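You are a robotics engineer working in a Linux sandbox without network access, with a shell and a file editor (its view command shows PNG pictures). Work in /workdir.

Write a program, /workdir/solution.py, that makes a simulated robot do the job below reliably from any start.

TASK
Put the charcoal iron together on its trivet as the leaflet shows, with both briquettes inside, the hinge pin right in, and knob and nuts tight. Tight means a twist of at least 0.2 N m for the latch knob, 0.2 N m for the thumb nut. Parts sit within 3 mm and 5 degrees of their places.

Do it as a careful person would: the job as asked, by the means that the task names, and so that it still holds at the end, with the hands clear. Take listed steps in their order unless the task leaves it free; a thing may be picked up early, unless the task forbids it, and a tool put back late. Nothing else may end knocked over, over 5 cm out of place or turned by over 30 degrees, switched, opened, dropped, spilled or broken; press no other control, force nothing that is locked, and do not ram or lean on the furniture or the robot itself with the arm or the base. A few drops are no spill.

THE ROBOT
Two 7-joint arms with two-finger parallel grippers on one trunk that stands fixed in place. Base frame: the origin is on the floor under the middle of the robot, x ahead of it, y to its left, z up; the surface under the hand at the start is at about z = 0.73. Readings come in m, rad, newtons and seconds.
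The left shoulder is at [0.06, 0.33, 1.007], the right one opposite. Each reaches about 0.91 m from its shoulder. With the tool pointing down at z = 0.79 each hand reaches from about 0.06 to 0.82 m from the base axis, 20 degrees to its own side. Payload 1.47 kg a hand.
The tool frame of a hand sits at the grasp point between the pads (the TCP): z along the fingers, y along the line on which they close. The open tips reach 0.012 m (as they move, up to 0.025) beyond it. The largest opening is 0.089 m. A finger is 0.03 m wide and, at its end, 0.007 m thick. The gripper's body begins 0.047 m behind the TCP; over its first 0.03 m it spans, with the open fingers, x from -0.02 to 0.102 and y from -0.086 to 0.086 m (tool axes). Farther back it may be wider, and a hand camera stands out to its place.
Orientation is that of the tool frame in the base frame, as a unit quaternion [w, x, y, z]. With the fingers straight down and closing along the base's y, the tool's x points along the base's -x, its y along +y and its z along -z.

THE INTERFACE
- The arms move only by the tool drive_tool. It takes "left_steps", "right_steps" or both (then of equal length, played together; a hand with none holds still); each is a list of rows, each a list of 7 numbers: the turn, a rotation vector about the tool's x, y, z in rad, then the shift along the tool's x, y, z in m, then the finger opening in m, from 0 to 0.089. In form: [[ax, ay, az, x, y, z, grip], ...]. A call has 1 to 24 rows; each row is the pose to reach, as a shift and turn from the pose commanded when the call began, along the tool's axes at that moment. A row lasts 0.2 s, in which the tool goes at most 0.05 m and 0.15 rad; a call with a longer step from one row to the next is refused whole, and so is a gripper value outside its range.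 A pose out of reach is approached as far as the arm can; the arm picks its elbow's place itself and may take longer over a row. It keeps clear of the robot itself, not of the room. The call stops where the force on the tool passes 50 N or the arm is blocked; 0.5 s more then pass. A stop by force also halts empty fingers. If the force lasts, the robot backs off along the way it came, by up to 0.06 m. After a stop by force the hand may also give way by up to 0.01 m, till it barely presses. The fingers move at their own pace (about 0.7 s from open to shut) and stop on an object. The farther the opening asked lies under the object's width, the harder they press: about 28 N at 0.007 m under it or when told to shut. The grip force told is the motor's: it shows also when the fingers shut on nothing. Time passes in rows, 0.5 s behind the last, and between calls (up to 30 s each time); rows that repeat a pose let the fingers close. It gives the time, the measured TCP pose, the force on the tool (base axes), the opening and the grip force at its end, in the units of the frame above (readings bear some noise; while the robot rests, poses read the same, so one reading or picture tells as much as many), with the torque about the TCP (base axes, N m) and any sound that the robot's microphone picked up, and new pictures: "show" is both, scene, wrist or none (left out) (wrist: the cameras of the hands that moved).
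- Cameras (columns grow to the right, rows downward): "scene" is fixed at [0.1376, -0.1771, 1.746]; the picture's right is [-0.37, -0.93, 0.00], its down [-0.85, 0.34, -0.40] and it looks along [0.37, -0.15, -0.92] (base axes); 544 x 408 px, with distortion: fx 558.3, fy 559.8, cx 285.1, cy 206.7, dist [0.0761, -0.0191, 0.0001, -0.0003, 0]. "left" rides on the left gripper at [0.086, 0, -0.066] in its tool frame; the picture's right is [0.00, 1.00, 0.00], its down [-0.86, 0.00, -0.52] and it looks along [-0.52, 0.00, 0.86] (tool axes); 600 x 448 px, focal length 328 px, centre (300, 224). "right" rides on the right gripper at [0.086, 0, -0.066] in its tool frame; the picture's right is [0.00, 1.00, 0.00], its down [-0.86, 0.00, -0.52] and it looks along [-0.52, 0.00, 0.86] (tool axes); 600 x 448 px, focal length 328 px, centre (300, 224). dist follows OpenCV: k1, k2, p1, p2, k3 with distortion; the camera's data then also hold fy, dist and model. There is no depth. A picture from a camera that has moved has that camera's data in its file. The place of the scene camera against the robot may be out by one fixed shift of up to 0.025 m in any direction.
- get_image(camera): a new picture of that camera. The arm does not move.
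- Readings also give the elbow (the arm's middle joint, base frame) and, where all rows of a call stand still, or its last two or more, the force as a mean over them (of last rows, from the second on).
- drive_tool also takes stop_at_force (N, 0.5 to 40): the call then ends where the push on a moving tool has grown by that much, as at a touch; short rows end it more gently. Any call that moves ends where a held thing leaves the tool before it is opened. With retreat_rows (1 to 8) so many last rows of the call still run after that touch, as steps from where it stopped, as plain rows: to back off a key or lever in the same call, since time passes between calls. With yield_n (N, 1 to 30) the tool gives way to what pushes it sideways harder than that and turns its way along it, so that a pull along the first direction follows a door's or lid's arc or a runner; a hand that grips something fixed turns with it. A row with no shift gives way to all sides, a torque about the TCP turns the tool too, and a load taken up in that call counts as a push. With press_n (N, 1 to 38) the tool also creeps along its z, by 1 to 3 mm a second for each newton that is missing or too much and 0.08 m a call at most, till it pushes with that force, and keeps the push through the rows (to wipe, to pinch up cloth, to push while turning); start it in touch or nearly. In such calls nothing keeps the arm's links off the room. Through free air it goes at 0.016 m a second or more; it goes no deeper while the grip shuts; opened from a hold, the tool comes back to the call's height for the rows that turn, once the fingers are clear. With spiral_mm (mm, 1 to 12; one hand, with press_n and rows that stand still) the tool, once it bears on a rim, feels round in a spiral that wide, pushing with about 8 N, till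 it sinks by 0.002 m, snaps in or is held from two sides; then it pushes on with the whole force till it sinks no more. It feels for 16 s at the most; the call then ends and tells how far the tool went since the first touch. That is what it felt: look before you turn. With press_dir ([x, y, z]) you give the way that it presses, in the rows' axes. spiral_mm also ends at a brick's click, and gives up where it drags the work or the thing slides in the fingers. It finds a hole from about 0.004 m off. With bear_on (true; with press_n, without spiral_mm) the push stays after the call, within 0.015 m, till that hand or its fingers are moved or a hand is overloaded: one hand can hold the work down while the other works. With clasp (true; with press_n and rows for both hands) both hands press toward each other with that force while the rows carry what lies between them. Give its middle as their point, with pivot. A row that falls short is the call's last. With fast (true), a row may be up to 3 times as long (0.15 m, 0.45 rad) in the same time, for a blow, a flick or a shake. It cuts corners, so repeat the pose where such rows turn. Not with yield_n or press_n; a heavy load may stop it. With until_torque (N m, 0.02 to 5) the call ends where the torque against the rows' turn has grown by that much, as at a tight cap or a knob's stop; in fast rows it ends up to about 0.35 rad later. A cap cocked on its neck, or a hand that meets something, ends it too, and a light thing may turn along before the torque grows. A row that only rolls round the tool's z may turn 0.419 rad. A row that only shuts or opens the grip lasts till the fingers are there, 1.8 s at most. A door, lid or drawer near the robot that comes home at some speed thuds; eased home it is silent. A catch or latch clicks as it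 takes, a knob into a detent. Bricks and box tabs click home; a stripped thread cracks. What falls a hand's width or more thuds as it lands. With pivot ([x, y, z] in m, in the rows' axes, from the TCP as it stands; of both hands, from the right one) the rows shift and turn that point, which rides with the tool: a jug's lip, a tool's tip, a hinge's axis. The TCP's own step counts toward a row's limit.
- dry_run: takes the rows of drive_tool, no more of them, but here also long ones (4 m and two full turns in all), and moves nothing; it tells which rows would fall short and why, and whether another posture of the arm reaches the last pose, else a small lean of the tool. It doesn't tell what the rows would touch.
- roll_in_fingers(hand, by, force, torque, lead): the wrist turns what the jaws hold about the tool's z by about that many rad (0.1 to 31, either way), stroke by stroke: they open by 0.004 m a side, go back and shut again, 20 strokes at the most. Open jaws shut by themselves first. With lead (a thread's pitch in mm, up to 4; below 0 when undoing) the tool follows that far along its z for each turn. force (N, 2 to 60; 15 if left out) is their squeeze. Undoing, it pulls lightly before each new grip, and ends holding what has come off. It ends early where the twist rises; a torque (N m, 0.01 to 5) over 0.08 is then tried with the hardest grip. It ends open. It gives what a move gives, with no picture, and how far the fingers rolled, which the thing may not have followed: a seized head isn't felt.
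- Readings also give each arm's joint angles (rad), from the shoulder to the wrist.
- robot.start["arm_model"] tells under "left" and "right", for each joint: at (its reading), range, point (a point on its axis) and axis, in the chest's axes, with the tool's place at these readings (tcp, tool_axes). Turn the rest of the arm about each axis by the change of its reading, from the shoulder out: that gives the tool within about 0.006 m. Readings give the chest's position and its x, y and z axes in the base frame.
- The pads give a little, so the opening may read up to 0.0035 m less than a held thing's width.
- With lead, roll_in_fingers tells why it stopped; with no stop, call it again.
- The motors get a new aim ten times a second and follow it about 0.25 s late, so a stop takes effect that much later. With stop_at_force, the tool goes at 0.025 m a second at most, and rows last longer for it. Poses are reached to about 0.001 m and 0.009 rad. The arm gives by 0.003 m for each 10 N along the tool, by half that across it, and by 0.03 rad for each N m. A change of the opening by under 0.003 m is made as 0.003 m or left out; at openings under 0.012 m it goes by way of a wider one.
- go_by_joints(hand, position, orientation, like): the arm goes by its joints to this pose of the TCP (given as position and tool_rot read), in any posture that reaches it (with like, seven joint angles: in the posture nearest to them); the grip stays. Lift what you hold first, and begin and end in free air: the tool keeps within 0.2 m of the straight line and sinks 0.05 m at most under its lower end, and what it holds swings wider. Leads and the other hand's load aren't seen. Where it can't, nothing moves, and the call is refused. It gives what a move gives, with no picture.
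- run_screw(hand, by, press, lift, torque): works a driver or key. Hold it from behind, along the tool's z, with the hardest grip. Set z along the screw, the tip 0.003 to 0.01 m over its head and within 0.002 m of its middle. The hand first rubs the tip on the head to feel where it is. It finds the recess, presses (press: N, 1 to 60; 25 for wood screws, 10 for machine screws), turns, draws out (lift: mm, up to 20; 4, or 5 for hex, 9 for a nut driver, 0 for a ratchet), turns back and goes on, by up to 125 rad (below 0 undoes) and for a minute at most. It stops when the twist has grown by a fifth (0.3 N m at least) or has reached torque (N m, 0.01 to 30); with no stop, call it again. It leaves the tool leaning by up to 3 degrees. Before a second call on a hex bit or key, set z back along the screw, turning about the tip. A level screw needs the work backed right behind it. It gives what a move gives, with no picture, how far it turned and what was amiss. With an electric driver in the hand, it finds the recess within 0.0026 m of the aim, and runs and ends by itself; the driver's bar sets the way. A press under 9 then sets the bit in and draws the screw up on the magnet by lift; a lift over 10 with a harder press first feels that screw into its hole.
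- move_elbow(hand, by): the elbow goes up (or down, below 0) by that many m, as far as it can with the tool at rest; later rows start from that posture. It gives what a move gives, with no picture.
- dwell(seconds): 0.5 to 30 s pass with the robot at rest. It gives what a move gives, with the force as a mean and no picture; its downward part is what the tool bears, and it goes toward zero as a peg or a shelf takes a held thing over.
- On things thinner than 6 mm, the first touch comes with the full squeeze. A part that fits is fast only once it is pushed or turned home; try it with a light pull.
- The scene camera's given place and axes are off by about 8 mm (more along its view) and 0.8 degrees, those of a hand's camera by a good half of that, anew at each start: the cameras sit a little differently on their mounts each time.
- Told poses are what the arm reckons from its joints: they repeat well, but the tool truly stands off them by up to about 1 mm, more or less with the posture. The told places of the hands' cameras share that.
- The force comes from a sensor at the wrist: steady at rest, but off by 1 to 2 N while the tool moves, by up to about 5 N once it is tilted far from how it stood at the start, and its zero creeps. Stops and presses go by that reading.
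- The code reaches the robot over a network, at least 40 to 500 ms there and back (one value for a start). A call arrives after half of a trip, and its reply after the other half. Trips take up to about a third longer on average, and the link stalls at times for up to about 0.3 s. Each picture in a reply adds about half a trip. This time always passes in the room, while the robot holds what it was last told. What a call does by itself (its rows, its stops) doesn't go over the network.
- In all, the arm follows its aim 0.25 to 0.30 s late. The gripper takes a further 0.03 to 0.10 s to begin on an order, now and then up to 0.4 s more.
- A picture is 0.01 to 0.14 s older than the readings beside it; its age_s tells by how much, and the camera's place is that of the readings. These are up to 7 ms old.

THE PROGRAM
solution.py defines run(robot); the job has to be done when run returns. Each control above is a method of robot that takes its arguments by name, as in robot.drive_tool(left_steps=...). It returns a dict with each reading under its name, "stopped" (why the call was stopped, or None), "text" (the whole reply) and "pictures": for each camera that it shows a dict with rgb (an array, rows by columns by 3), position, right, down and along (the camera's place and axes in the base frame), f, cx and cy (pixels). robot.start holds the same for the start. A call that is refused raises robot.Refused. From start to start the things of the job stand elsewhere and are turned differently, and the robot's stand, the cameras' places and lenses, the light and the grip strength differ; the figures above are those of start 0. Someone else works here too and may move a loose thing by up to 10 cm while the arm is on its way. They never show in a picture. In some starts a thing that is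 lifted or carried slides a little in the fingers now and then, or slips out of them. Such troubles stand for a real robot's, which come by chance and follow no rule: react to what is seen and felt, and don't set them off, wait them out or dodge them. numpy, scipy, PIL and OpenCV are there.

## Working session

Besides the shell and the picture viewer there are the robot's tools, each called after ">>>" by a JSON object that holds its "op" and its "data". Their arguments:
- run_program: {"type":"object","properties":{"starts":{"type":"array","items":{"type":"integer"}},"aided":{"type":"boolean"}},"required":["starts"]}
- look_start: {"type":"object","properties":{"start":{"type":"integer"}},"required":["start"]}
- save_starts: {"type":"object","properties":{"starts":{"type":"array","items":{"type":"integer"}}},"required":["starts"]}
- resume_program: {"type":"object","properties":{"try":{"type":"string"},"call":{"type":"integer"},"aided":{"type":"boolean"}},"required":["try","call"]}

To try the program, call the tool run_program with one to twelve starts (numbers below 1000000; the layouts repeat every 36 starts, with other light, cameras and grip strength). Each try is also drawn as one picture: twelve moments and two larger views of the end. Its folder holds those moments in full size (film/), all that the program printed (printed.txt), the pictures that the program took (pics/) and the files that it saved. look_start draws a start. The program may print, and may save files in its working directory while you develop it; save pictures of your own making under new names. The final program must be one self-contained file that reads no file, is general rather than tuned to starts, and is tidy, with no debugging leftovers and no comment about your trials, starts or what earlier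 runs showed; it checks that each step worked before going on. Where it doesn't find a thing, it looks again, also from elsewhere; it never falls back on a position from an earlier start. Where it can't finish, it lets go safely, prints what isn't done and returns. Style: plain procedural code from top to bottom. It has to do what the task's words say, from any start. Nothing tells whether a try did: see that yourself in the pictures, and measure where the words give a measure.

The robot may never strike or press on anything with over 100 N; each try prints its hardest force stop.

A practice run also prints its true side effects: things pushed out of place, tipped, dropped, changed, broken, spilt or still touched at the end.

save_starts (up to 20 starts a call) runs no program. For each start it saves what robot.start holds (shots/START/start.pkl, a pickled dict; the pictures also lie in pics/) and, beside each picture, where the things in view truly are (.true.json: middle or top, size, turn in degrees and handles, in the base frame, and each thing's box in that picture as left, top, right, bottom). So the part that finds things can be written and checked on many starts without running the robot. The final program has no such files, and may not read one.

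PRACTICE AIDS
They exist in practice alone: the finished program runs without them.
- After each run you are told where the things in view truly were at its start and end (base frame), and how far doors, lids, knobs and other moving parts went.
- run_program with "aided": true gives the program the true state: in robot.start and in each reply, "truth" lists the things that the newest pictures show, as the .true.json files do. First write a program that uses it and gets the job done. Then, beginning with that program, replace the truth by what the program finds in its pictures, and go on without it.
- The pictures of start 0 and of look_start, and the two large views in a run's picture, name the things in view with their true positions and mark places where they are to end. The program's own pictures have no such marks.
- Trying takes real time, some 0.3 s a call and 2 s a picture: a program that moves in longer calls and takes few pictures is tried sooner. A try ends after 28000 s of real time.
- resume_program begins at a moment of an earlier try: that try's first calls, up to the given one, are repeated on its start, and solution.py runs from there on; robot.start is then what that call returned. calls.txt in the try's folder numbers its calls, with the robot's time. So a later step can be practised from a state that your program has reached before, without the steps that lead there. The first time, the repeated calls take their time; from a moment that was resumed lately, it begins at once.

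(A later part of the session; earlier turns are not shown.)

View /workdir/tmp/sheet47.png

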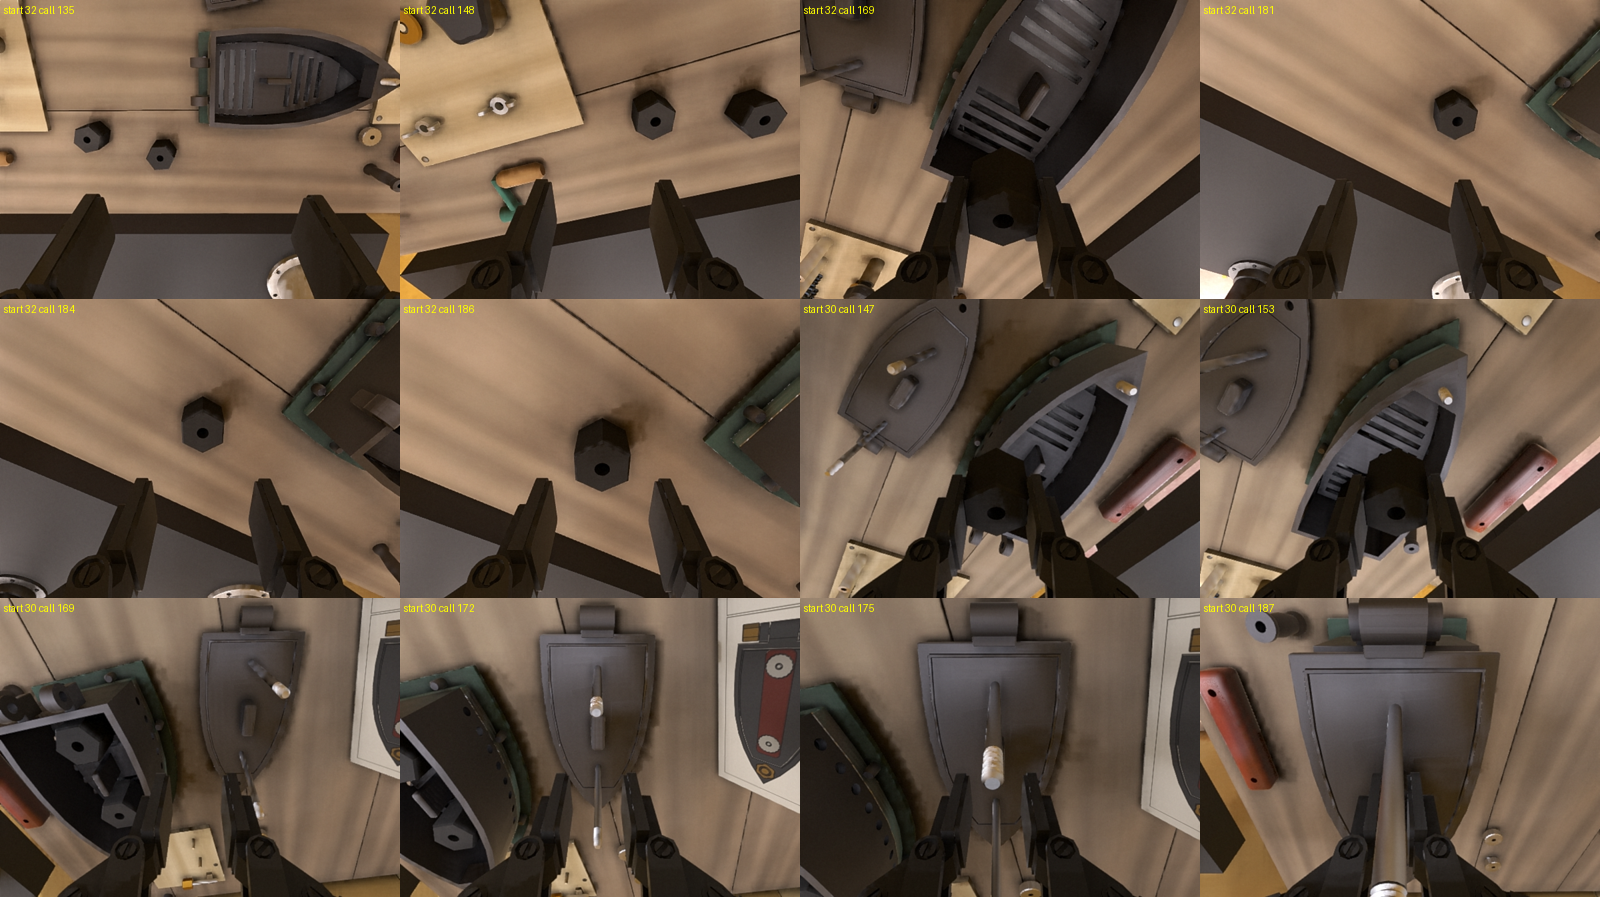

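```bash
cd /workdir && cat > tmp/sheet47.py <<'E'
from PIL import Image, ImageDraw
items=[('32',[121,123,127,196,202,216,219,222])]
W,H=400,299
im=Image.new('RGB',(W*4,H*2))
k=0
for s,ns in items:
    for n in ns:
        p=Image.open(f'runs/047_start{s}/pics/{n:03d}_right.png').convert('RGB').resize((W,H))
        ImageDraw.Draw(p).text((4,4),f'start {s} call {n}',fill=(255,255,0))
        im.paste(p,((k%4)*W,(k//4)*H)); k+=1
im.save('tmp/sheet47.png')
E
python3 tmp/sheet47.py; sed -n 1505,1736p solution.py
```

```text
        change = pose @ inverse(thing['pose'])
        for other in known():
            if other.get('placed') or other['name'] in ('body', 'trivet'):
                other['pose'] = change @ other['pose']
    return score


def hover(step, start):
    """Bring the held part to where its way in starts, measuring the iron and the hold on the way.

    A heavy part goes straight there at first, rather than hang half over the rim.
    """
    sides = () if 'weight' in GRIPS[step['name']] and not STATE['setbacks'] else (55, -55)
    for _ in range(3):
        views = []
        for pose in sorted((aloft(aloft(start()) @ moved(y=side)) for side in sides), key=lambda pose: length((pose - STATE['aim'])[:2, 3])):
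            travel(pose)
            views.append(take_view())
        if views:
            measure_hold(views)
            sight_iron(step['base'], views)
        travel(moved(z=10) @ start())
        views.append(take_view())
        sight_iron(step['base'], views)
        change, STATE['free force'] = measure_hold(views[-1:]), force()
        if not ready_to_place(step['name'], STATE['hold']):
            raise Setback('it has slid in the fingers')
        if change < 2:
            return


def work_in(start, goal, limit, row, pitch, tries, slack=0.8):
    """Feel the held part along a line; returns how far short it stays.

    Wherever it catches, a spiral of offsets is tried round a middle that gives way to what pushes from the side.
    """
    way, whole = unit(goal[:3, 3] - start[:3, 3]), length(goal[:3, 3] - start[:3, 3])
    across = unit(np.cross(way, (0.3, 0.5, 0.8)))
    centre, best, count = np.zeros(3), 0.0, 0
    while count < tries:
        offset = centre + pitch * np.sqrt(count) * (np.cos(2.4 * count) * across + np.sin(2.4 * count) * np.cross(way, across))
        move(moved(*offset + max(best - 2.5, 0) * way) @ start, anchored=count > 0)
        stopped = move(moved(*offset) @ goal, step=row, anchored=True, stop_at_force=limit)
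        gone = (tool_pose()[:3, 3] - start[:3, 3]) @ way
        if not stopped or gone > whole - slack:
            return 0.0
        if gone > best + min(2.5 * row, 2):
            centre, count = offset, 0
        best, count = max(best, gone), count + 1
        shift((max(best - 2.5, 0) - gone) * way, rest=0, anchored=True)
        push = np.cross(way, np.cross(force() - STATE['free force'], way))
        if length(push) > 1:
            centre = centre + min(0.3 * length(push), 0.8) * unit(push)
    return whole - best


def find_hole(step, depth):
    """Get the held part over the end of its stud or rod and that far down it."""
    hover(step, lambda: tool_at(step, step['entry']))
    tries = 22 * min(STATE['setbacks'] + 1, 3)
    if work_in(tool_at(step, step['entry'] + 3), tool_at(step, step['entry'] - depth), 1.2, 0.4, 0.5, tries):
        raise Setback("its hole wasn't found")


def lower(step, limit, row, pitch):
    """Let the held part down from where it is; returns how far over its place it stays."""
    goal = moved(z=tool_at(step, -5)[2, 3] - STATE['aim'][2, 3]) @ STATE['aim']
    work_in(STATE['aim'], goal, limit, row, pitch, 9, slack=6.8)
    feel(moved(z=goal[2, 3] - STATE['aim'][2, 3]) @ STATE['aim'], min(limit, 3), 0.8)
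    return tool_pose()[2, 3] - tool_at(step)[2, 3]


def lay_inside(step):
    hover(step, lambda: tool_at(step, step['entry']))
    move(tool_at(step, step['entry']))
    if abs(lower(step, 3, 2, 0.3)) > 4:
        raise Setback("it doesn't come down on its place")
    let_go(step['release'], 10)


def close_lid(step):
    find_hole(step, 5)
    if abs(lower(step, 2.5, 0.8, 0.3)) > 2.5:
        raise Setback("it doesn't come down on its place")
    let_go(step['release'], 10)


def slip_on(step):
    """Slide a part down its rod; if it binds on the way, let it go and press it down with the finger tips."""
    find_hole(step, 5)
    part, high = STATE['held'], lower(step, 7, 2.5, 0.55)
    let_go(step['release'], 10)
    if high > 2:
        top = apply(seat_of(step), (0, 0, SHAPES[step['name']]['points'][:, 2].max()))
        touch = pointing_down(top + finger_reach(13) * UP, yaw_of(STATE['aim']))
        shift((touch[2, 3] + high + 8 - STATE['aim'][2, 3]) * UP, step=15)
        STATE['width'] = 13
        move(moved(z=high + 8) @ touch, rest=2)
        for _ in range(3):
            high = feel(moved(z=-4) @ touch, 8, 2) - 4
            shift(15 * UP)
            if high < 2:
                break
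        part['pose'] = moved(z=high) @ seat_of(step)
    if abs(high) > 3.5:
        raise Setback("it doesn't come down on its place")


def push_pin(step):
    """Start the pin through the lugs, then push it home by its head with the edge of one finger."""
    def drawn_back(distance):
        return moved(*-distance * along) @ tool_at(step)

    along, width = seat_of(step)[:3, 0], GRIPS['pin']['width'] + 6
    hover(step, lambda: drawn_back(54))
    front = 16 - STATE['hold'][0, 3]
    if work_in(drawn_back(52), drawn_back(27 + front), 2.5, 0.8, 0.6, 14) > 8:
        move(drawn_back(56), step=3)
        raise Setback("it doesn't go into the lugs")
    pin, seat = STATE['held'], seat_of(step)
    pin['pose'], STATE['held'] = tool_pose() @ STATE['hold'], None
    set_grip(width)
    home = seat @ pointing_down((-18 - 15.7, width / 2 + 4.6, finger_reach(width) - 5), 180)
    behind = moved(*((pin['pose'] - seat)[:3, 3] @ along - 5) * along) @ home
    shift((behind - STATE['aim'])[:3, 3] @ along * along, step=8)
    move(behind)
    for limit in (2.5, 4.0, 8.0, 8.0, 12.0):
        feel(moved(*6 * along) @ home, limit, 0.7)
        out = (home - tool_pose())[:3, 3] @ along
        if out < 1 and limit > 3 or out < 2 and limit > 4:
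            break
    shift(-8 * along)
    pin['pose'] = moved(*-out * along) @ seat
    if not -4.5 < out < 2.5:
        raise Impasse("the pin doesn't go home")


def tight(twists):
    """Whether the twists read show that it is firm, or else tight and turned on till the fingers slip."""
    return max(twists, default=0) > (TIGHT if len(twists) > 20 else FIRM)


def turn_home(step, rest_twist, twists):
    """Turn the gripped knob or nut to the end of a stroke; once it is snug, go by small steps and note the twist at each."""
    def left():
        return wrap(yaw_of(STATE['aim']) - yaw_for(step)) + step['stroke']

    poses = rolls(STATE['aim'], left())
    if drive(poses + poses[-1:], anchored=True, until_torque=SNUG):
        while left() > -10 and not tight(twists):
            drive([STATE['aim'] @ turned(z=3)] * 3, anchored=True)
            twists.append(twist() - rest_twist)


def screw_on(step):
    """Start a knob or nut on its thread, then run it down and tighten it in strokes."""
    find_hole(step, 4.2)
    rest_twist, twists = twist(), []
    feel(moved(z=-6) @ STATE['aim'], 3, 0.4)
    axis, rise = (tool_pose() @ STATE['hold'])[:2, 3], tool_pose()[2, 3] - tool_at(step)[2, 3]
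    STATE['held']['pose'], STATE['held'] = seat_of(step), None
    shift(-0.8 * UP, anchored=True)
    for turns in np.arange(0, 10, step['stroke'] / 360):
        before = tool_pose()
        turn_home(step, rest_twist, twists)
        if tight(twists):
            let_go(step['release'], 10)
            if rise - turns * PITCH > 3:
                raise Impasse(f"the {step['name']} binds before it is down")
            return
        swing = turned(z=yaw_of(tool_pose()) - yaw_of(before))[:2, :2]
        axis += 0.3 * (np.linalg.solve(np.eye(2) - swing, tool_pose()[:2, 3] - swing @ before[:2, 3]) - axis)
        grip = pointing_down((*axis, seat_of(step)[2, 3] + 3 + finger_reach(opening())), yaw_of(STATE['aim']) + step['stroke'])
        poses = [STATE['aim']] + rolls(STATE['aim'], -step['stroke']) + [grip]
        drive(poses, [step['release']] * len(poses))
        rest_twist = twist()
        drive([STATE['aim'], moved(z=-0.6) @ STATE['aim']], [0, 0], anchored=True)
        if opening() < 0.8 * GRIPS[step['name']]['width']:
            break
    let_go(step['release'], 10)
    raise Setback("it doesn't come tight")


STEPS = [
    dict(name='grate', way=lay_inside, base='body', seat=moved(80.4, 0, 12), yaw=180, entry=64, release=16),
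    *[dict(name='briquette', way=lay_inside, base='body', seat=moved(x, 0, 23), yaw=210, entry=52, release=39) for x in (32, 114)],
    dict(name='lid', way=close_lid, base='body', seat=moved(0, 0, 66), yaw=0, entry=16, release=28),
    dict(name='pin', way=push_pin, base='body', seat=moved(HINGE_X, -22.5, HINGE_Z) @ turned(z=90), yaw=270),
    dict(name='knob', way=screw_on, base='body', seat=moved(STUD_X, 0, 77), yaw=210, entry=11.5, release=36, stroke=60),
    *[dict(name='pillar', way=slip_on, base='lid', seat=moved(x, 0, LID_TOP), yaw=270, entry=94.5, release=30) for x in ROD_XS],
    dict(name='handle', way=slip_on, base='lid', seat=moved(75, 0, 67), yaw=180, entry=38.5, release=40),
    *[dict(name='nut', way=screw_on, base='lid', seat=moved(x, 0, 93), yaw=330, entry=12.5, release=38, stroke=120) for x in ROD_XS],
]


def carry_out(step):
    for setbacks in range(12):
        STATE['setbacks'] = setbacks
        try:
            fetch(step['name'])
            part = STATE['held']
            step['way'](step)
            part.update(placed=True, pose=spun_like(step['name'], seat_of(step), part['pose']))
            return True
        except Setback as setback:
            print(f"{step['name']}: {setback}")
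    return False


def withdraw():
    """Put down what the hand still holds and lift the hand clear."""
    for _ in range(4):
        try:
            if STATE['held']:
                set_down()
            travel(aloft(moved(z=max(STATE['table'] + 280 - STATE['aim'][2, 3], 0)) @ STATE['aim']))
            return
        except Setback as setback:
            print(f'withdrawing the hand: {setback}')


def run(robot):
    begin(robot)
    left = list(STEPS)
    try:
        survey()
        while left and carry_out(left[0]):
            left.pop(0)
    except (Setback, Impasse) as trouble:
        print(trouble)
    withdraw()
    print('not done: ' + ', '.join(step['name'] for step in left) if left else 'done')
```

View /workdir/tmp/sheet47.png

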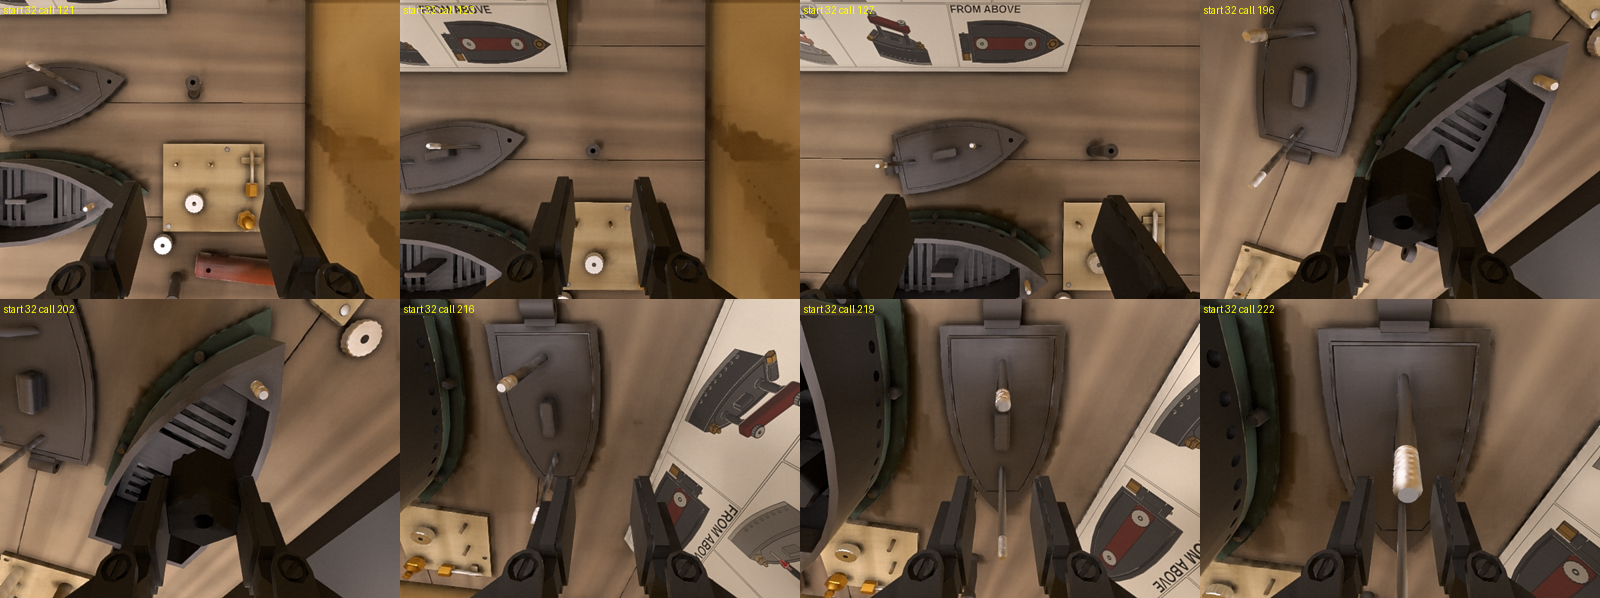

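```bash
cd /workdir && sed -n 518,648p solution.py; sed -n 1000,1098p solution.py; sed -n 1298,1478p solution.py
```

```text
def call(name, **arguments):
    try:
        STATE['reply'] = getattr(STATE['robot'], name)(**arguments)
    except STATE['robot'].Refused as refusal:
        raise Setback(str(refusal))
    return STATE['reply']


def tool_pose(hand='right'):
    w, x, y, z = STATE['reply'][hand + '_tool_rot']
    return pose_of(1000 * np.array(STATE['reply'][hand + '_position']), Rotation.from_quat([x, y, z, w]).as_rotvec(degrees=True))


def force():
    return np.array(STATE['reply']['right_contact_force'], float)


def twist():
    return STATE['reply']['right_ft_torque'][2]


def opening():
    return 1000 * STATE['reply']['right_grip_width']


def pointing_down(position, yaw, lean=0.0):
    """A tool pose with the camera on the side opposite to yaw; lean swings the fingers toward yaw."""
    return moved(*position) @ turned(z=yaw) @ turned(y=180 - lean)


def yaw_of(tool):
    return heading(tool[:3, 1]) - 90


def between(start, goal, share):
    pose = pose_of(turn=share * turn_of(goal @ inverse(start))) @ start
    pose[:3, 3] = start[:3, 3] + share * (goal[:3, 3] - start[:3, 3])
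    return pose


def row_of(change, width):
    return [float(value) for value in (*np.radians(turn_of(change)), *change[:3, 3] / 1000, np.clip(width, 0, 89) / 1000)]


def track(aim, anchored):
    """Keep the estimate of the commanded pose, from which all rows count, in step with the readings."""
    error, way = inverse(aim) @ tool_pose(), (aim - STATE['aim'])[:3, 3]
    adrift = length(error[:3, 3]) > 1.5 or length(turn_of(error)) > 0.9
    if "on the row's line" in STATE['reply']['text']:
        STATE['aim'] = between(STATE['aim'], aim, np.clip((tool_pose() - STATE['aim'])[:3, 3] @ way / (way @ way + 1e-6), 0, 1))
    else:
        STATE['aim'] = between(aim, tool_pose(), 1.0 if STATE['reply']['stopped'] else 0.0 if anchored else 1.0 if adrift else 0.25)


def drive(poses, widths=None, anchored=False, **options):
    """Go through the poses, one row each; tells whether a stop that was asked for ended the move.

    anchored says that the fingers hold something fixed, which draws the tool off its commanded pose.
    """
    rows = list(zip(poses, widths or [STATE['width']] * len(poses)))
    for first in range(0, len(rows), 20):
        part = rows[first:first + 20]
        reply = call('drive_tool', right_steps=[row_of(inverse(STATE['aim']) @ pose, width) for pose, width in part], **options)
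        STATE['width'] = part[-1][1]
        track(part[-1][0], anchored)
        if STATE['held'] and opening() < 0.5 * GRIPS[STATE['held']['name']]['width']:
            STATE['held'].update(lost=True, pose=tool_pose() @ STATE['hold'])
            STATE['held'] = None
            raise Setback('it slipped out of the fingers')
        if reply['stopped']:
            if 'stop_at_force' in options or 'until_torque' in options:
                return True
            raise Setback(reply['stopped'])
    return False


def line(start, goal, step):
    count = int(max(length(goal[:3, 3] - start[:3, 3]) / step, length(turn_of(goal @ inverse(start))) / 8.2)) + 1
    return [between(start, goal, k / count) for k in range(1, count + 1)]


def move(goal, step=30.0, rest=1, **options):
    return drive(line(STATE['aim'], goal, step) + [goal] * rest, **options)


def shift(by, **options):
    return move(moved(*by) @ STATE['aim'], **options)


def feel(goal, limit, step=5.0):
    """Go toward the pose till something pushes back twice at one spot; returns how far short of it the tool is."""
    short = np.inf
    while move(goal, step=step, stop_at_force=limit):
        before, short = short, length(goal[:3, 3] - tool_pose()[:3, 3])
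        if before - short < 0.8:
            return short
    short = length(goal[:3, 3] - tool_pose()[:3, 3])
    return short if short > 4 else 0.0


def set_grip(width):
    drive([STATE['aim']] * 3, [width] * 3)
    return opening()


def rolls(pose, angle, step=21.0):
    count = int(np.ceil(abs(angle) / step))
    return [pose @ turned(z=angle * k / count) for k in range(1, count + 1)]


def reach_of(tool):
    """The way from the shoulder to the arm's last bend, which lies behind the hand and off its axis."""
    toward = unit(apply(inverse(tool), STATE['shoulder']) * (1, 1, 0))
    return apply(tool, WRIST + WRIST_OFFSET * toward) - STATE['shoulder']


def wrist_roll(tool):
    """Degrees by which the last joint stands off the middle of its range."""
    return wrap(yaw_of(tool) - heading(apply(tool, WRIST) - STATE['shoulder']) - 180)


def take_view():
    """A picture of the hand camera with the arm at rest."""
    drive([STATE['aim']], show='wrist')
    view = view_of(STATE['reply']['pictures']['right'], tool_pose(), opening())
    view['blockers'] = [(SHAPES[STATE['held']['name']], tool_pose() @ STATE['hold'])] if STATE['held'] else []
    return view




def sweep(start, goal):
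    """Poses on a straight line along which the tool's axis takes the shortest way and the wrist rolls the way that its range allows."""
    leans = [unit(np.cross(tool[:3, 2], UP)) * (180 - tilt_of(tool)) for tool in (start, goal)]
    first, last = (yaw_of(turned(*-lean) @ tool) for lean, tool in zip(leans, (start, goal)))
    swing = wrap(heading(apply(goal, WRIST) - STATE['shoulder']) - heading(apply(start, WRIST) - STATE['shoulder']))
    swing += wrist_roll(goal) - wrist_roll(start)
    swing += wrap(last - first - swing)
    way, change = goal[:3, 3] - start[:3, 3], leans[1] - leans[0]
    shares = np.linspace(0, 1, int(max(length(way) / 22, np.hypot(swing, length(change)) / 7)) + 2)
    return [within_bounds(pose_of(start[:3, 3] + share * way, leans[0] + share * change) @ pointing_down((0, 0, 0), first + share * swing), 6)
            for share in shares]


def elbow_swing():
    """How far the elbow stands out to the right of the upright plane through shoulder and wrist."""
    outward = unit(np.cross(apply(tool_pose(), WRIST) - STATE['shoulder'], UP))
    return (1000 * np.array(STATE['reply']['right_elbow']) - STATE['shoulder']) @ outward


def mind_elbow():
    """Lift the elbow if it has swung out near the wall; returns how many rows it is safe to go."""
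    def room():
        return 1000 * STATE['reply']['right_elbow'][1] - STATE['side'] - ELBOW_ROOM

    if elbow_swing() > (40 if room() < 40 else 100):
        call('move_elbow', hand='right', by=0.2)
        track(STATE['aim'], False)
    return int(np.clip(room() / 16, 2, 20 if tilt_of(tool_pose()) > 145 else 5))


def wrist_flipped():
    """Whether the wrist has turned over, as it may after the tool has lain in line with the forearm."""
    return abs(STATE['reply']['right_joint angles'][4]) > 1.75 and tilt_of(tool_pose()) > 145


def restore_posture():
    """Take the arm with its empty hand back to its usual posture, high up and far from the wall."""
    shift((HOME[2] - STATE['aim'][2, 3]) * UP)
    shift(HOME - STATE['aim'][:3, 3])
    call('go_by_joints', hand='right', position=[value / 1000 for value in HOME], orientation=[0.0, 1.0, 0.0, 0.0], like=USUAL_POSTURE)
    STATE['aim'] = tool_pose()


def way_over(goal, width):
    """Rows that rise over what stands between and end above the pose; the fingers take the opening once they have risen."""
    before, STATE['width'] = STATE['width'], width
    poses, heights = sweep(STATE['aim'], goal), ground()
    least = [least_height(pose, heights) for pose in poses]
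    zs = [max(pose[2, 3], *least[max(k - 1, 0):k + 2]) for k, pose in enumerate(poses)]
    way = [moved(z=min(max(zs[:k + 1]), max(zs[k:])) - pose[2, 3]) @ pose for k, pose in enumerate(poses)]
    STATE['width'] = before
    return ([(pose, before) for pose in line(STATE['aim'], way[0], 30)]
            + [(within_bounds(pose, 6), width) for start, end in zip(way, way[1:]) for pose in line(start, end, 30)])


def travel(goal, width=None):
    """Go to the pose over the top of everything, then come down to it ready to stop at a touch."""
    width = STATE['width'] if width is None else width
    rows, restored = way_over(goal, width), False
    while rows:
        count = mind_elbow()
        part, rows = [(pose, rows[0][1]) for pose in line(STATE['aim'], rows[0][0], 45)] + rows[1:count], rows[count:]
        drive(*zip(*part))
        if wrist_flipped() and not STATE['held'] and not restored:
            restore_posture()
            rows, restored = way_over(goal, width), True
    goal = within_bounds(goal, 6)
    if STATE['aim'][2, 3] > goal[2, 3] + 1 and feel(goal, 7):
        STATE['bumps'].append(goal[:2, 3])
        shift(30 * UP)
        raise Setback('the hand met something on its way down')


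def park_left_arm():
    change = inverse(tool_pose('left')) @ moved(350, 350, 1100) @ pose_of(turn=turn_of(tool_pose('left')))
    call('drive_tool', left_steps=[row_of(between(np.eye(4), change, k / 16), 89) for k in range(1, 17)])


def look_from(pose, width):
    """A picture from the pose, or from as near to it as the hand gets."""
    try:
        travel(pose, width)
    except Setback as setback:
        print(f'looking round: {setback}')
    return take_view()


def scan(xs, ys):
    """Pictures from over a grid of places, at changing finger openings; straight down where that doesn't fold the arm."""
    views = []
    for row, y in enumerate(ys):
        for x in xs[::(-1) ** row]:
            pose = pointing_down((x, y, STATE['table'] + 240), 180, -min((x - 300) / 4, 31))
            views.append(look_from(pose, (89, 60, 30)[len(views) % 3]))
    return views


    return cheapest(options, further)


def sight(thing, views):
    """Fit a loose part afresh; it counts as lost if the newest picture should show it there and doesn't."""
    name, views = thing['name'], block_views(views)
    pose, _ = refined(name, thing['pose'], views, 2.5)
    in_sight = len(sighted(SHAPES[name], views[-1], in_camera(views[-1], thing['pose']))[0]) > 25
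    if in_sight and (support(name, pose, views[-1:]) < 0.3 * thing['score'] or not colour_suits(name, pose, views[-1:])):
        count_as_lost(thing, "it isn't where it was")
    thing['pose'] = spun_like(name, pose, thing['pose'])


def reconsider(thing, views):
    """Unless the part plainly stands as at first, try every way in which it may lie; it counts as lost if none fits."""
    name, views = thing['name'], block_views(views)
    score = support(name, thing['pose'], views)
    if thing.get('upset') or tilt_of(thing['pose']) > 1 or score < 0.5 * STATE['clarity']:
        for rival in ways_of_lying(thing, views)[:1]:
            if evidence(name, rival['pose'], views) > 1.06 * max(evidence(name, thing['pose'], views), 0) + 4:
                thing['pose'], score = spun_like(name, rival['pose'], thing['pose']), rival['score']
        if score < GRIPS[name].get('plain', 0.25) * STATE['clarity']:
            count_as_lost(thing, 'what lies there is something else')


def approach(thing):
    """Bring the fingers down at a part, looking at it on the way; returns the plan that they follow."""
    tried, views = thing.get('tried', []), []
    for leeway in (4, 4, 7, 10):
        plan = plan_grip(thing, tried) or plan_shove(thing, tried)
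        if not plan:
            count_as_lost(thing, 'there is no way to get at it')
        in_part, thing['tried'] = inverse(thing['pose']) @ plan['tool'], tried + [plan['tool']]
        lookouts = [aloft(plan['tool'] @ moved(y=side * np.sign(plan['tool'][1, 1] + 1e-6), z=-115)) for side in (50, -50)]
        travel(min(lookouts, key=lambda pose: round(strain(pose, hand_hull(0, plan['wide'])) / 2, 0)), plan['wide'])
        views.append(take_view())
        sight(thing, views)
        travel(thing['pose'] @ in_part @ moved(z=-90))
        views.append(take_view())
        sight(thing, views)
        reconsider(thing, views[-4:])
        change = inverse(plan['tool']) @ thing['pose'] @ in_part
        if length(change[:3, 3]) < leeway and length(turn_of(change)) < leeway + 1:
            break
    else:
        raise Setback("it can't be made out")
    short = feel(within_bounds(thing['pose'] @ in_part @ moved(z=-40)), 4)
    if not short:
        views.append(take_view())
        sight(thing, views)
        move(within_bounds(thing['pose'] @ in_part @ moved(z=-32)))
        short = feel(thing['pose'] @ in_part, 3, 3)
    if short > 3:
        back_off(45)
        raise Setback('the hand met something')
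    if short:
        back_off(1)
    return dict(plan, tool=thing['pose'] @ in_part)


def push_clear(thing, plan):
    gone = 1 - feel(moved(*plan['shove']) @ STATE['aim'], 4, 3) / length(plan['shove'])
    shift(-4 * unit(plan['shove']))
    back_off(45)
    thing.update(lost=True, pose=moved(*gone * plan['shove']) @ thing['pose'])


def pick_up(thing, plan):
    grip = GRIPS[thing['name']]
    if 0.35 < abs(plan['hold'][1, 2]) < 0.6:
        feel(STATE['aim'] @ moved(z=3), 2, 0.6)
    error = (inverse(tool_pose()) @ plan['tool'])[:3, 3]
    if not -4 < set_grip(0) - grip['width'] < 6.5:
        let_go(plan['wide'], 45)
        raise Setback("the fingers didn't close on it")
    hold = moved(error[0], 0, error[2]) @ plan['hold']
    STATE.update(held=thing, hold=hold, gripped=hold)
    thing.update(tried=[], upset=True)
    if feel(within_bounds(moved(z=20) @ STATE['aim']), 6 + grip.get('weight', 0)) > 8:
        let_go(plan['wide'], 45)
        raise Setback("it doesn't lift")


def back_off(distance):
    move(within_bounds(STATE['aim'] @ moved(z=-distance)), step=15)


def let_go(width, distance):
    if STATE['held']:
        STATE['held']['pose'] = tool_pose() @ STATE['hold']
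    STATE['held'] = None
    set_grip(width)
    back_off(distance)


def measure_hold(views):
    """See how the held part lies in the fingers, and return by how much that has changed.

    The part is taken to have slid, or a nut to be upside down, only if the pictures clearly say so.
    """
    name, views = STATE['held']['name'], [dict(view, tool=np.eye(4), blockers=()) for view in views]
    firm = fit(name, STATE['gripped'], views, (0.6, 0.15, 0.15, 0.05, 0.25, 0.15))
    slid = max((fit(name, STATE['hold'], views, (2 * k, 0.2, 2 * k, 0.1, 4 * k, 0.3)) for k in (1, 2.5)),
               key=lambda hold: support(name, hold, views))
    if support(name, slid, views) > 1.12 * support(name, firm, views) + 0.03:
        STATE['gripped'] = firm = slid
    if name == 'nut':
        flipped = fit(name, end_for_end(name, firm), views, (2, 0.2, 2, 0.1, 4, 0.3))
        if evidence(name, flipped, views) > evidence(name, firm, views) + 12:
            STATE['gripped'] = firm = flipped
    change, STATE['hold'] = apply(firm, SHAPES[name]['points']) - apply(STATE['hold'], SHAPES[name]['points']), firm
    return length(change).max()


def set_down():
    """Leave the held part on a free spot of the table, upright if it can be."""
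    part, name = STATE['held'], STATE['held']['name']
    hull, area = hand_hull(GRIPS[name]['width'], GRIPS[name]['wide']), STATE['area'][:, 0]
    others, options = np.vstack([points_of(thing)[:, :2] for thing in STATE['things'] if thing is not part] + STATE['bumps']), []
    _, release, rest = landing(name, STATE['hold'])
    if release is None:
        raise Setback("it can't be set down")
    for x, y in itertools.product(*(np.arange(low, high, 25) for low, high in zip(area.min(axis=0), area.max(axis=0)))):
        room = length(others - (x, y)).min() - radius_of(name) * (0.6 if name in ('lid', 'grate') else 1)
        inside, spot = -astray((x, y)), [(x, y, STATE['table'] + 4)]
        if room > 12 and inside > 10 and all(distance_to(SHAPES[thing['name']], apply(inverse(thing['pose']), spot)) > 0 for thing in known()):
            cost = 0.05 * max(60 - room, 0) + 0.05 * max(50 - inside, 0) + 0.002 * length(STATE['aim'][:2, 3] - (x, y))
            cost += 0.02 * max(abs(length(STATE['shoulder'][:2] - (x, y)) - 470) - 110, 0)
            options += [(cost, moved(x, y) @ turned(z=turn)) for turn in range(0, 360, 30)]

    def further(place):
        tool = place @ release @ inverse(STATE['hold'])
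        righting = pointing_down(middle_of(name, place @ rest) + 10 * UP, heading((place @ rest)[:3, 2]), -45) @ moved(z=-22)
        regrip = righting if tilt_of(rest) > 45 else tool
        cost = (strain(tool, hull) + strain(regrip, hull) + strain(regrip @ moved(z=-90), hull)) / 3 + max(50 - wall_gap(tool, hull), 0) / 10
        for pose in (tool, tool @ moved(z=-45), moved(z=40) @ tool, regrip):
            cost += crowding(pose, hull) if cost < np.inf else 0
        return cost + crowding(place @ release, SHAPES[name]) if cost < np.inf else cost

    place = cheapest(options, further)
    if place is None:
        raise Setback('there is no room to set it down')
    tool = place @ release @ inverse(STATE['hold'])
    travel(moved(z=12) @ tool)
    feel(moved(z=-6) @ tool, 2, 1)
    shift(0.5 * UP)
    let_go(GRIPS[name]['wide'], 45)
    part['pose'] = place @ rest


def next_to_move(name):
    """A part of this kind that can be gripped, else one that is in its way, else any of this kind."""
    if lacking(name):
        search()
    wanted = sorted(loose(name), key=lambda thing: len(thing.get('tried', ())))
    if not wanted:
        raise Setback("it isn't to be seen")
    return next(filter(plan_grip, itertools.chain(wanted, (other for thing in wanted for other in in_the_way(thing)))), wanted[0])


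def fetch(name):
    """Get a part of this kind into the fingers, lying so that it can go into its place."""
    for _ in range(8):
        if not STATE['held']:
            thing = next_to_move(name)
            plan = approach(thing)
            if 'shove' in plan:
                push_clear(thing, plan)
                continue
            pick_up(thing, plan)
        measure_hold([take_view()])
        if STATE['held']['name'] == name and ready_to_place(name, STATE['hold']) and not wrist_flipped():
            return
        set_down()
    raise Setback("it won't lie straight in the fingers")


# ------------------------------------------------------------------ putting parts in their places

SNUG, TIGHT, FIRM, PITCH = 0.2, 0.23, 0.3, 1.0
```

```bash
cd /workdir && sed -n 200,217p runs/047_start32/calls.txt; ls runs/047_start34/pics/*right.png | xargs -n1 basename | cut -c1-3 | tr '\n' ' '; echo; ls tools; cat runs/046_start25/solution.py
```

```text
200 428.7 s drive_tool
201 433.1 s drive_tool
202 434.3 s drive_tool
203 435.6 s drive_tool
204 437.1 s drive_tool
205 438.3 s drive_tool
206 440.9 s drive_tool
207 443.5 s drive_tool
208 444.8 s drive_tool
209 445.8 s drive_tool
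210 447.6 s drive_tool
211 448.5 s drive_tool
212 451.9 s drive_tool
213 452.9 s drive_tool
214 454.3 s drive_tool
215 457.4 s drive_tool
216 459.0 s drive_tool
217 461.0 s drive_tool
000 006 009 013 017 020 023 027 029 032 035 038 041 046 050 054 058 062 064 071 076 089 093 095 101 104 106 109 122 126 128 134 137 140 143 178 180 182 186 198 201 204 209 216 229 231 233 239 243 245 249 266 269 272 277 280 282 286 416 418 420 425 428 430 433 447 449 451 457 460 462 465 479 481 483 488 492 494 497 511 514 516 523 525 527 532 536 538 541 632 635 637 645 648 650 655 666 669 671 676 680 682 685 
build.py
bundle.py
cal2.py
calib.py
data.py
ed.py
env.py
groups.py
lying.py
mont.py
nogrip.py
plans.py
refind.py
rf.sh
rv.py
shapefit.py
st.sh
stock.py
stockerr.py
truths.py
def run(robot):
    print(robot.start['stopped'])
    print('\n'.join(l for l in robot.start['text'].split('\n') if not l.startswith(('left', 'truth', 'chest')))[:1500])
```

```bash
cd /workdir && cat > tmp/sheet47.py <<'E'
from PIL import Image, ImageDraw
items=[('34',[511,514,516,523,525,527,632,635,637,645,648,650,655,666,669,671])]
W,H=400,299
im=Image.new('RGB',(W*4,H*4))
k=0
for s,ns in items:
    for n in ns:
        p=Image.open(f'runs/047_start{s}/pics/{n:03d}_right.png').convert('RGB').resize((W,H))
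        ImageDraw.Draw(p).text((4,4),f'start {s} call {n}',fill=(255,255,0))
        im.paste(p,((k%4)*W,(k//4)*H)); k+=1
im.save('tmp/sheet47.png')
E
python3 tmp/sheet47.py
cat > solution.py <<'E'
import numpy as np
from scipy.spatial.transform import Rotation
def run(robot):
    r = robot.start
    print(r['right_position'], r['right_grip_width'])
    rows = [[0, 0, 0, 0, 0, -0.02 * k, r['right_grip_width']] for k in range(1, 5)]
    r = robot.drive_tool(right_steps=rows + rows[-1:], show='wrist')
    for t in r.get('truth', []):
        print(t)
E
```

```text
(no output)
```

View /workdir/tmp/sheet47.png

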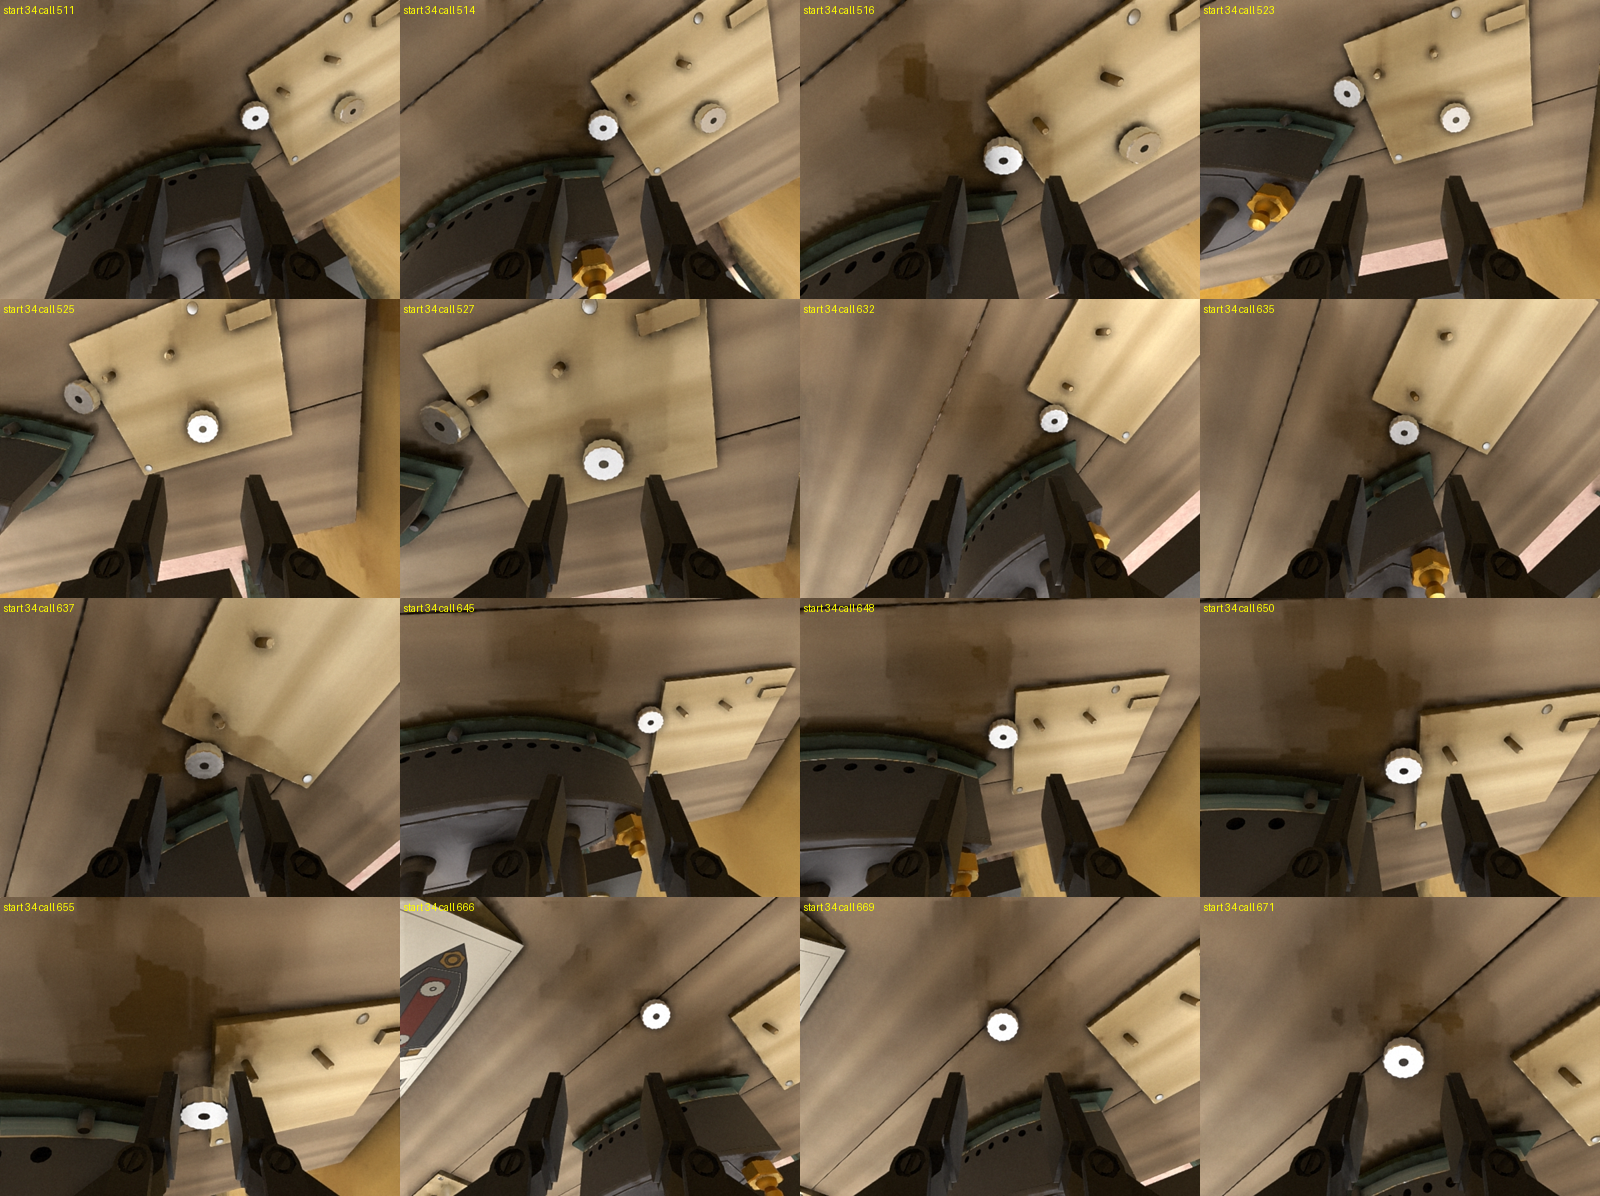

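>>> {"op": "resume_program", "data": {"try": "047_start32", "call": 211, "aided": true}}

```text
start 32: the program ran to its end; ended at 451 s after 1 calls; force stops 0; side effects: none; picture: runs/048_start32/film.png
truly, at the start (base frame, m): fire grate middle [0.282, -0.265, 0.754], turned -70.0 degrees; charcoal briquette middle [0.344, 0.001, 0.748], turned -48.0 degrees; charcoal briquette middle [0.309, -0.09, 0.748], turned 123.0 degrees; iron lid middle [0.553, -0.23, 0.783], turned -78.0 degrees; hinge pin middle [0.437, -0.52, 0.746], turned -90.0 degrees; handle pillar middle [0.277, -0.41, 0.758], turned -143.0 degrees; handle pillar middle [0.557, -0.435, 0.758], turned -85.0 degrees; wooden handle middle [0.297, -0.507, 0.743], turned -96.0 degrees; latch knob middle [0.37, -0.512, 0.753], turned 170.0 degrees; thumb nut middle [0.332, -0.39, 0.737], turned -101.0 degrees; thumb nut middle [0.395, -0.437, 0.745], turned -121.0 degrees; pressure screw middle [0.455, 0.115, 0.767], turned -90.0 degrees; spacer tube middle [0.53, 0.1, 0.764], turned -90.0 degrees; spacer tube middle [0.53, 0.15, 0.764], turned -90.0 degrees; charcoal iron body middle [0.41, -0.243, 0.791], turned -90.0 degrees; wing nut middle [0.385, 0.145, 0.749], turned -90.0 degrees
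truly, at the end (base frame, m): charcoal briquette middle [0.41, -0.186, 0.788], turned -90.0 degrees; iron lid middle [0.41, -0.243, 0.866], turned -90.0 degrees; hinge pin middle [0.437, -0.52, 0.746], turned -90.0 degrees; handle pillar middle [0.277, -0.41, 0.758], turned -143.0 degrees; handle pillar middle [0.557, -0.435, 0.758], turned -85.0 degrees; wooden handle middle [0.297, -0.507, 0.743], turned -96.0 degrees; latch knob middle [0.37, -0.512, 0.753], turned 170.0 degrees; thumb nut middle [0.332, -0.39, 0.737], turned -101.0 degrees; thumb nut middle [0.395, -0.437, 0.745], turned -121.0 degrees; charcoal iron body middle [0.41, -0.243, 0.791], turned -90.0 degrees; lower roller middle [0.354, 0.475, 0.759], turned 180.0 degrees; wing nut middle [0.385, 0.23, 0.749], turned -90.0 degrees; upper roller middle [0.274, 0.49, 0.759], turned 180.0 degrees; thick washer middle [0.465, 0.245, 0.749], turned -90.0 degrees; crank middle [0.272, 0.18, 0.741], turned 0.0 degrees; coil spring middle [0.53, 0.25, 0.753], turned -90.0 degrees
[0.4025, -0.5198, 0.857] 0.0336
{'name': 'fire grate', 'centre': [0.41, -0.235, 0.783], 'size': [0.148, 0.082, 0.048], 'yaw': -90.0, 'tilt': 0, 'foot_top_z': [0.759, 0.807]}
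{'name': 'charcoal briquette', 'centre': [0.41, -0.186, 0.788], 'size': [0.035, 0.04, 0.036], 'yaw': -90.0, 'tilt': 0, 'foot_top_z': [0.77, 0.806]}
{'name': 'charcoal briquette', 'centre': [0.41, -0.268, 0.788], 'size': [0.035, 0.04, 0.036], 'yaw': 30.0, 'tilt': 0, 'foot_top_z': [0.77, 0.806]}
{'name': 'iron lid', 'centre': [0.41, -0.243, 0.866], 'size': [0.215, 0.096, 0.106], 'yaw': -90.0, 'tilt': 0, 'foot_top_z': [0.813, 0.919]}
{'name': 'hinge pin', 'centre': [0.437, -0.52, 0.746], 'size': [0.018, 0.016, 0.065], 'yaw': -90.0, 'tilt': 90, 'foot_top_z': [0.738, 0.754]}
{'name': 'handle pillar', 'centre': [0.277, -0.41, 0.758], 'size': [0.018, 0.018, 0.056], 'yaw': -143.0, 'tilt': 0, 'foot_top_z': [0.73, 0.786]}
{'name': 'handle pillar', 'centre': [0.557, -0.435, 0.758], 'size': [0.018, 0.018, 0.056], 'yaw': -85.0, 'tilt': 0, 'foot_top_z': [0.73, 0.786]}
{'name': 'wooden handle', 'centre': [0.297, -0.507, 0.743], 'size': [0.136, 0.028, 0.026], 'yaw': -96.0, 'tilt': 0, 'foot_top_z': [0.73, 0.756]}
{'name': 'latch knob', 'centre': [0.37, -0.512, 0.753], 'size': [0.027, 0.027, 0.031], 'yaw': 170.0, 'tilt': 0, 'foot_top_z': [0.738, 0.769]}
{'name': 'thumb nut', 'centre': [0.332, -0.39, 0.737], 'size': [0.027, 0.027, 0.014], 'yaw': -101.0, 'tilt': 0, 'foot_top_z': [0.73, 0.744]}
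{'name': 'thumb nut', 'centre': [0.395, -0.437, 0.745], 'size': [0.027, 0.027, 0.014], 'yaw': -121.0, 'tilt': 0, 'foot_top_z': [0.738, 0.752]}
{'name': 'charcoal iron body', 'centre': [0.41, -0.243, 0.791], 'size': [0.215, 0.096, 0.089], 'yaw': -90.0, 'tilt': 0, 'foot_top_z': [0.747, 0.836]}
{'name': 'lower roller', 'centre': [0.354, 0.475, 0.759], 'size': [0.042, 0.042, 0.299], 'yaw': 180.0, 'tilt': 90, 'foot_top_z': [0.737, 0.781]}
{'name': 'wing nut', 'centre': [0.385, 0.23, 0.749], 'size': [0.04, 0.017, 0.022], 'yaw': -90.0, 'tilt': 0, 'foot_top_z': [0.738, 0.76]}
{'name': 'upper roller', 'centre': [0.274, 0.49, 0.759], 'size': [0.042, 0.042, 0.27], 'yaw': 180.0, 'tilt': 90, 'foot_top_z': [0.737, 0.781]}
{'name': 'thick washer', 'centre': [0.465, 0.245, 0.749], 'size': [0.024, 0.024, 0.004], 'yaw': -90.0, 'tilt': 0, 'foot_top_z': [0.747, 0.751]}
```

```bash
cd /workdir && cp tmp/final_044.py solution.py && md5sum solution.py
```

```text
a3e15396a6c86e9990914f0a4541ff42  solution.py
```

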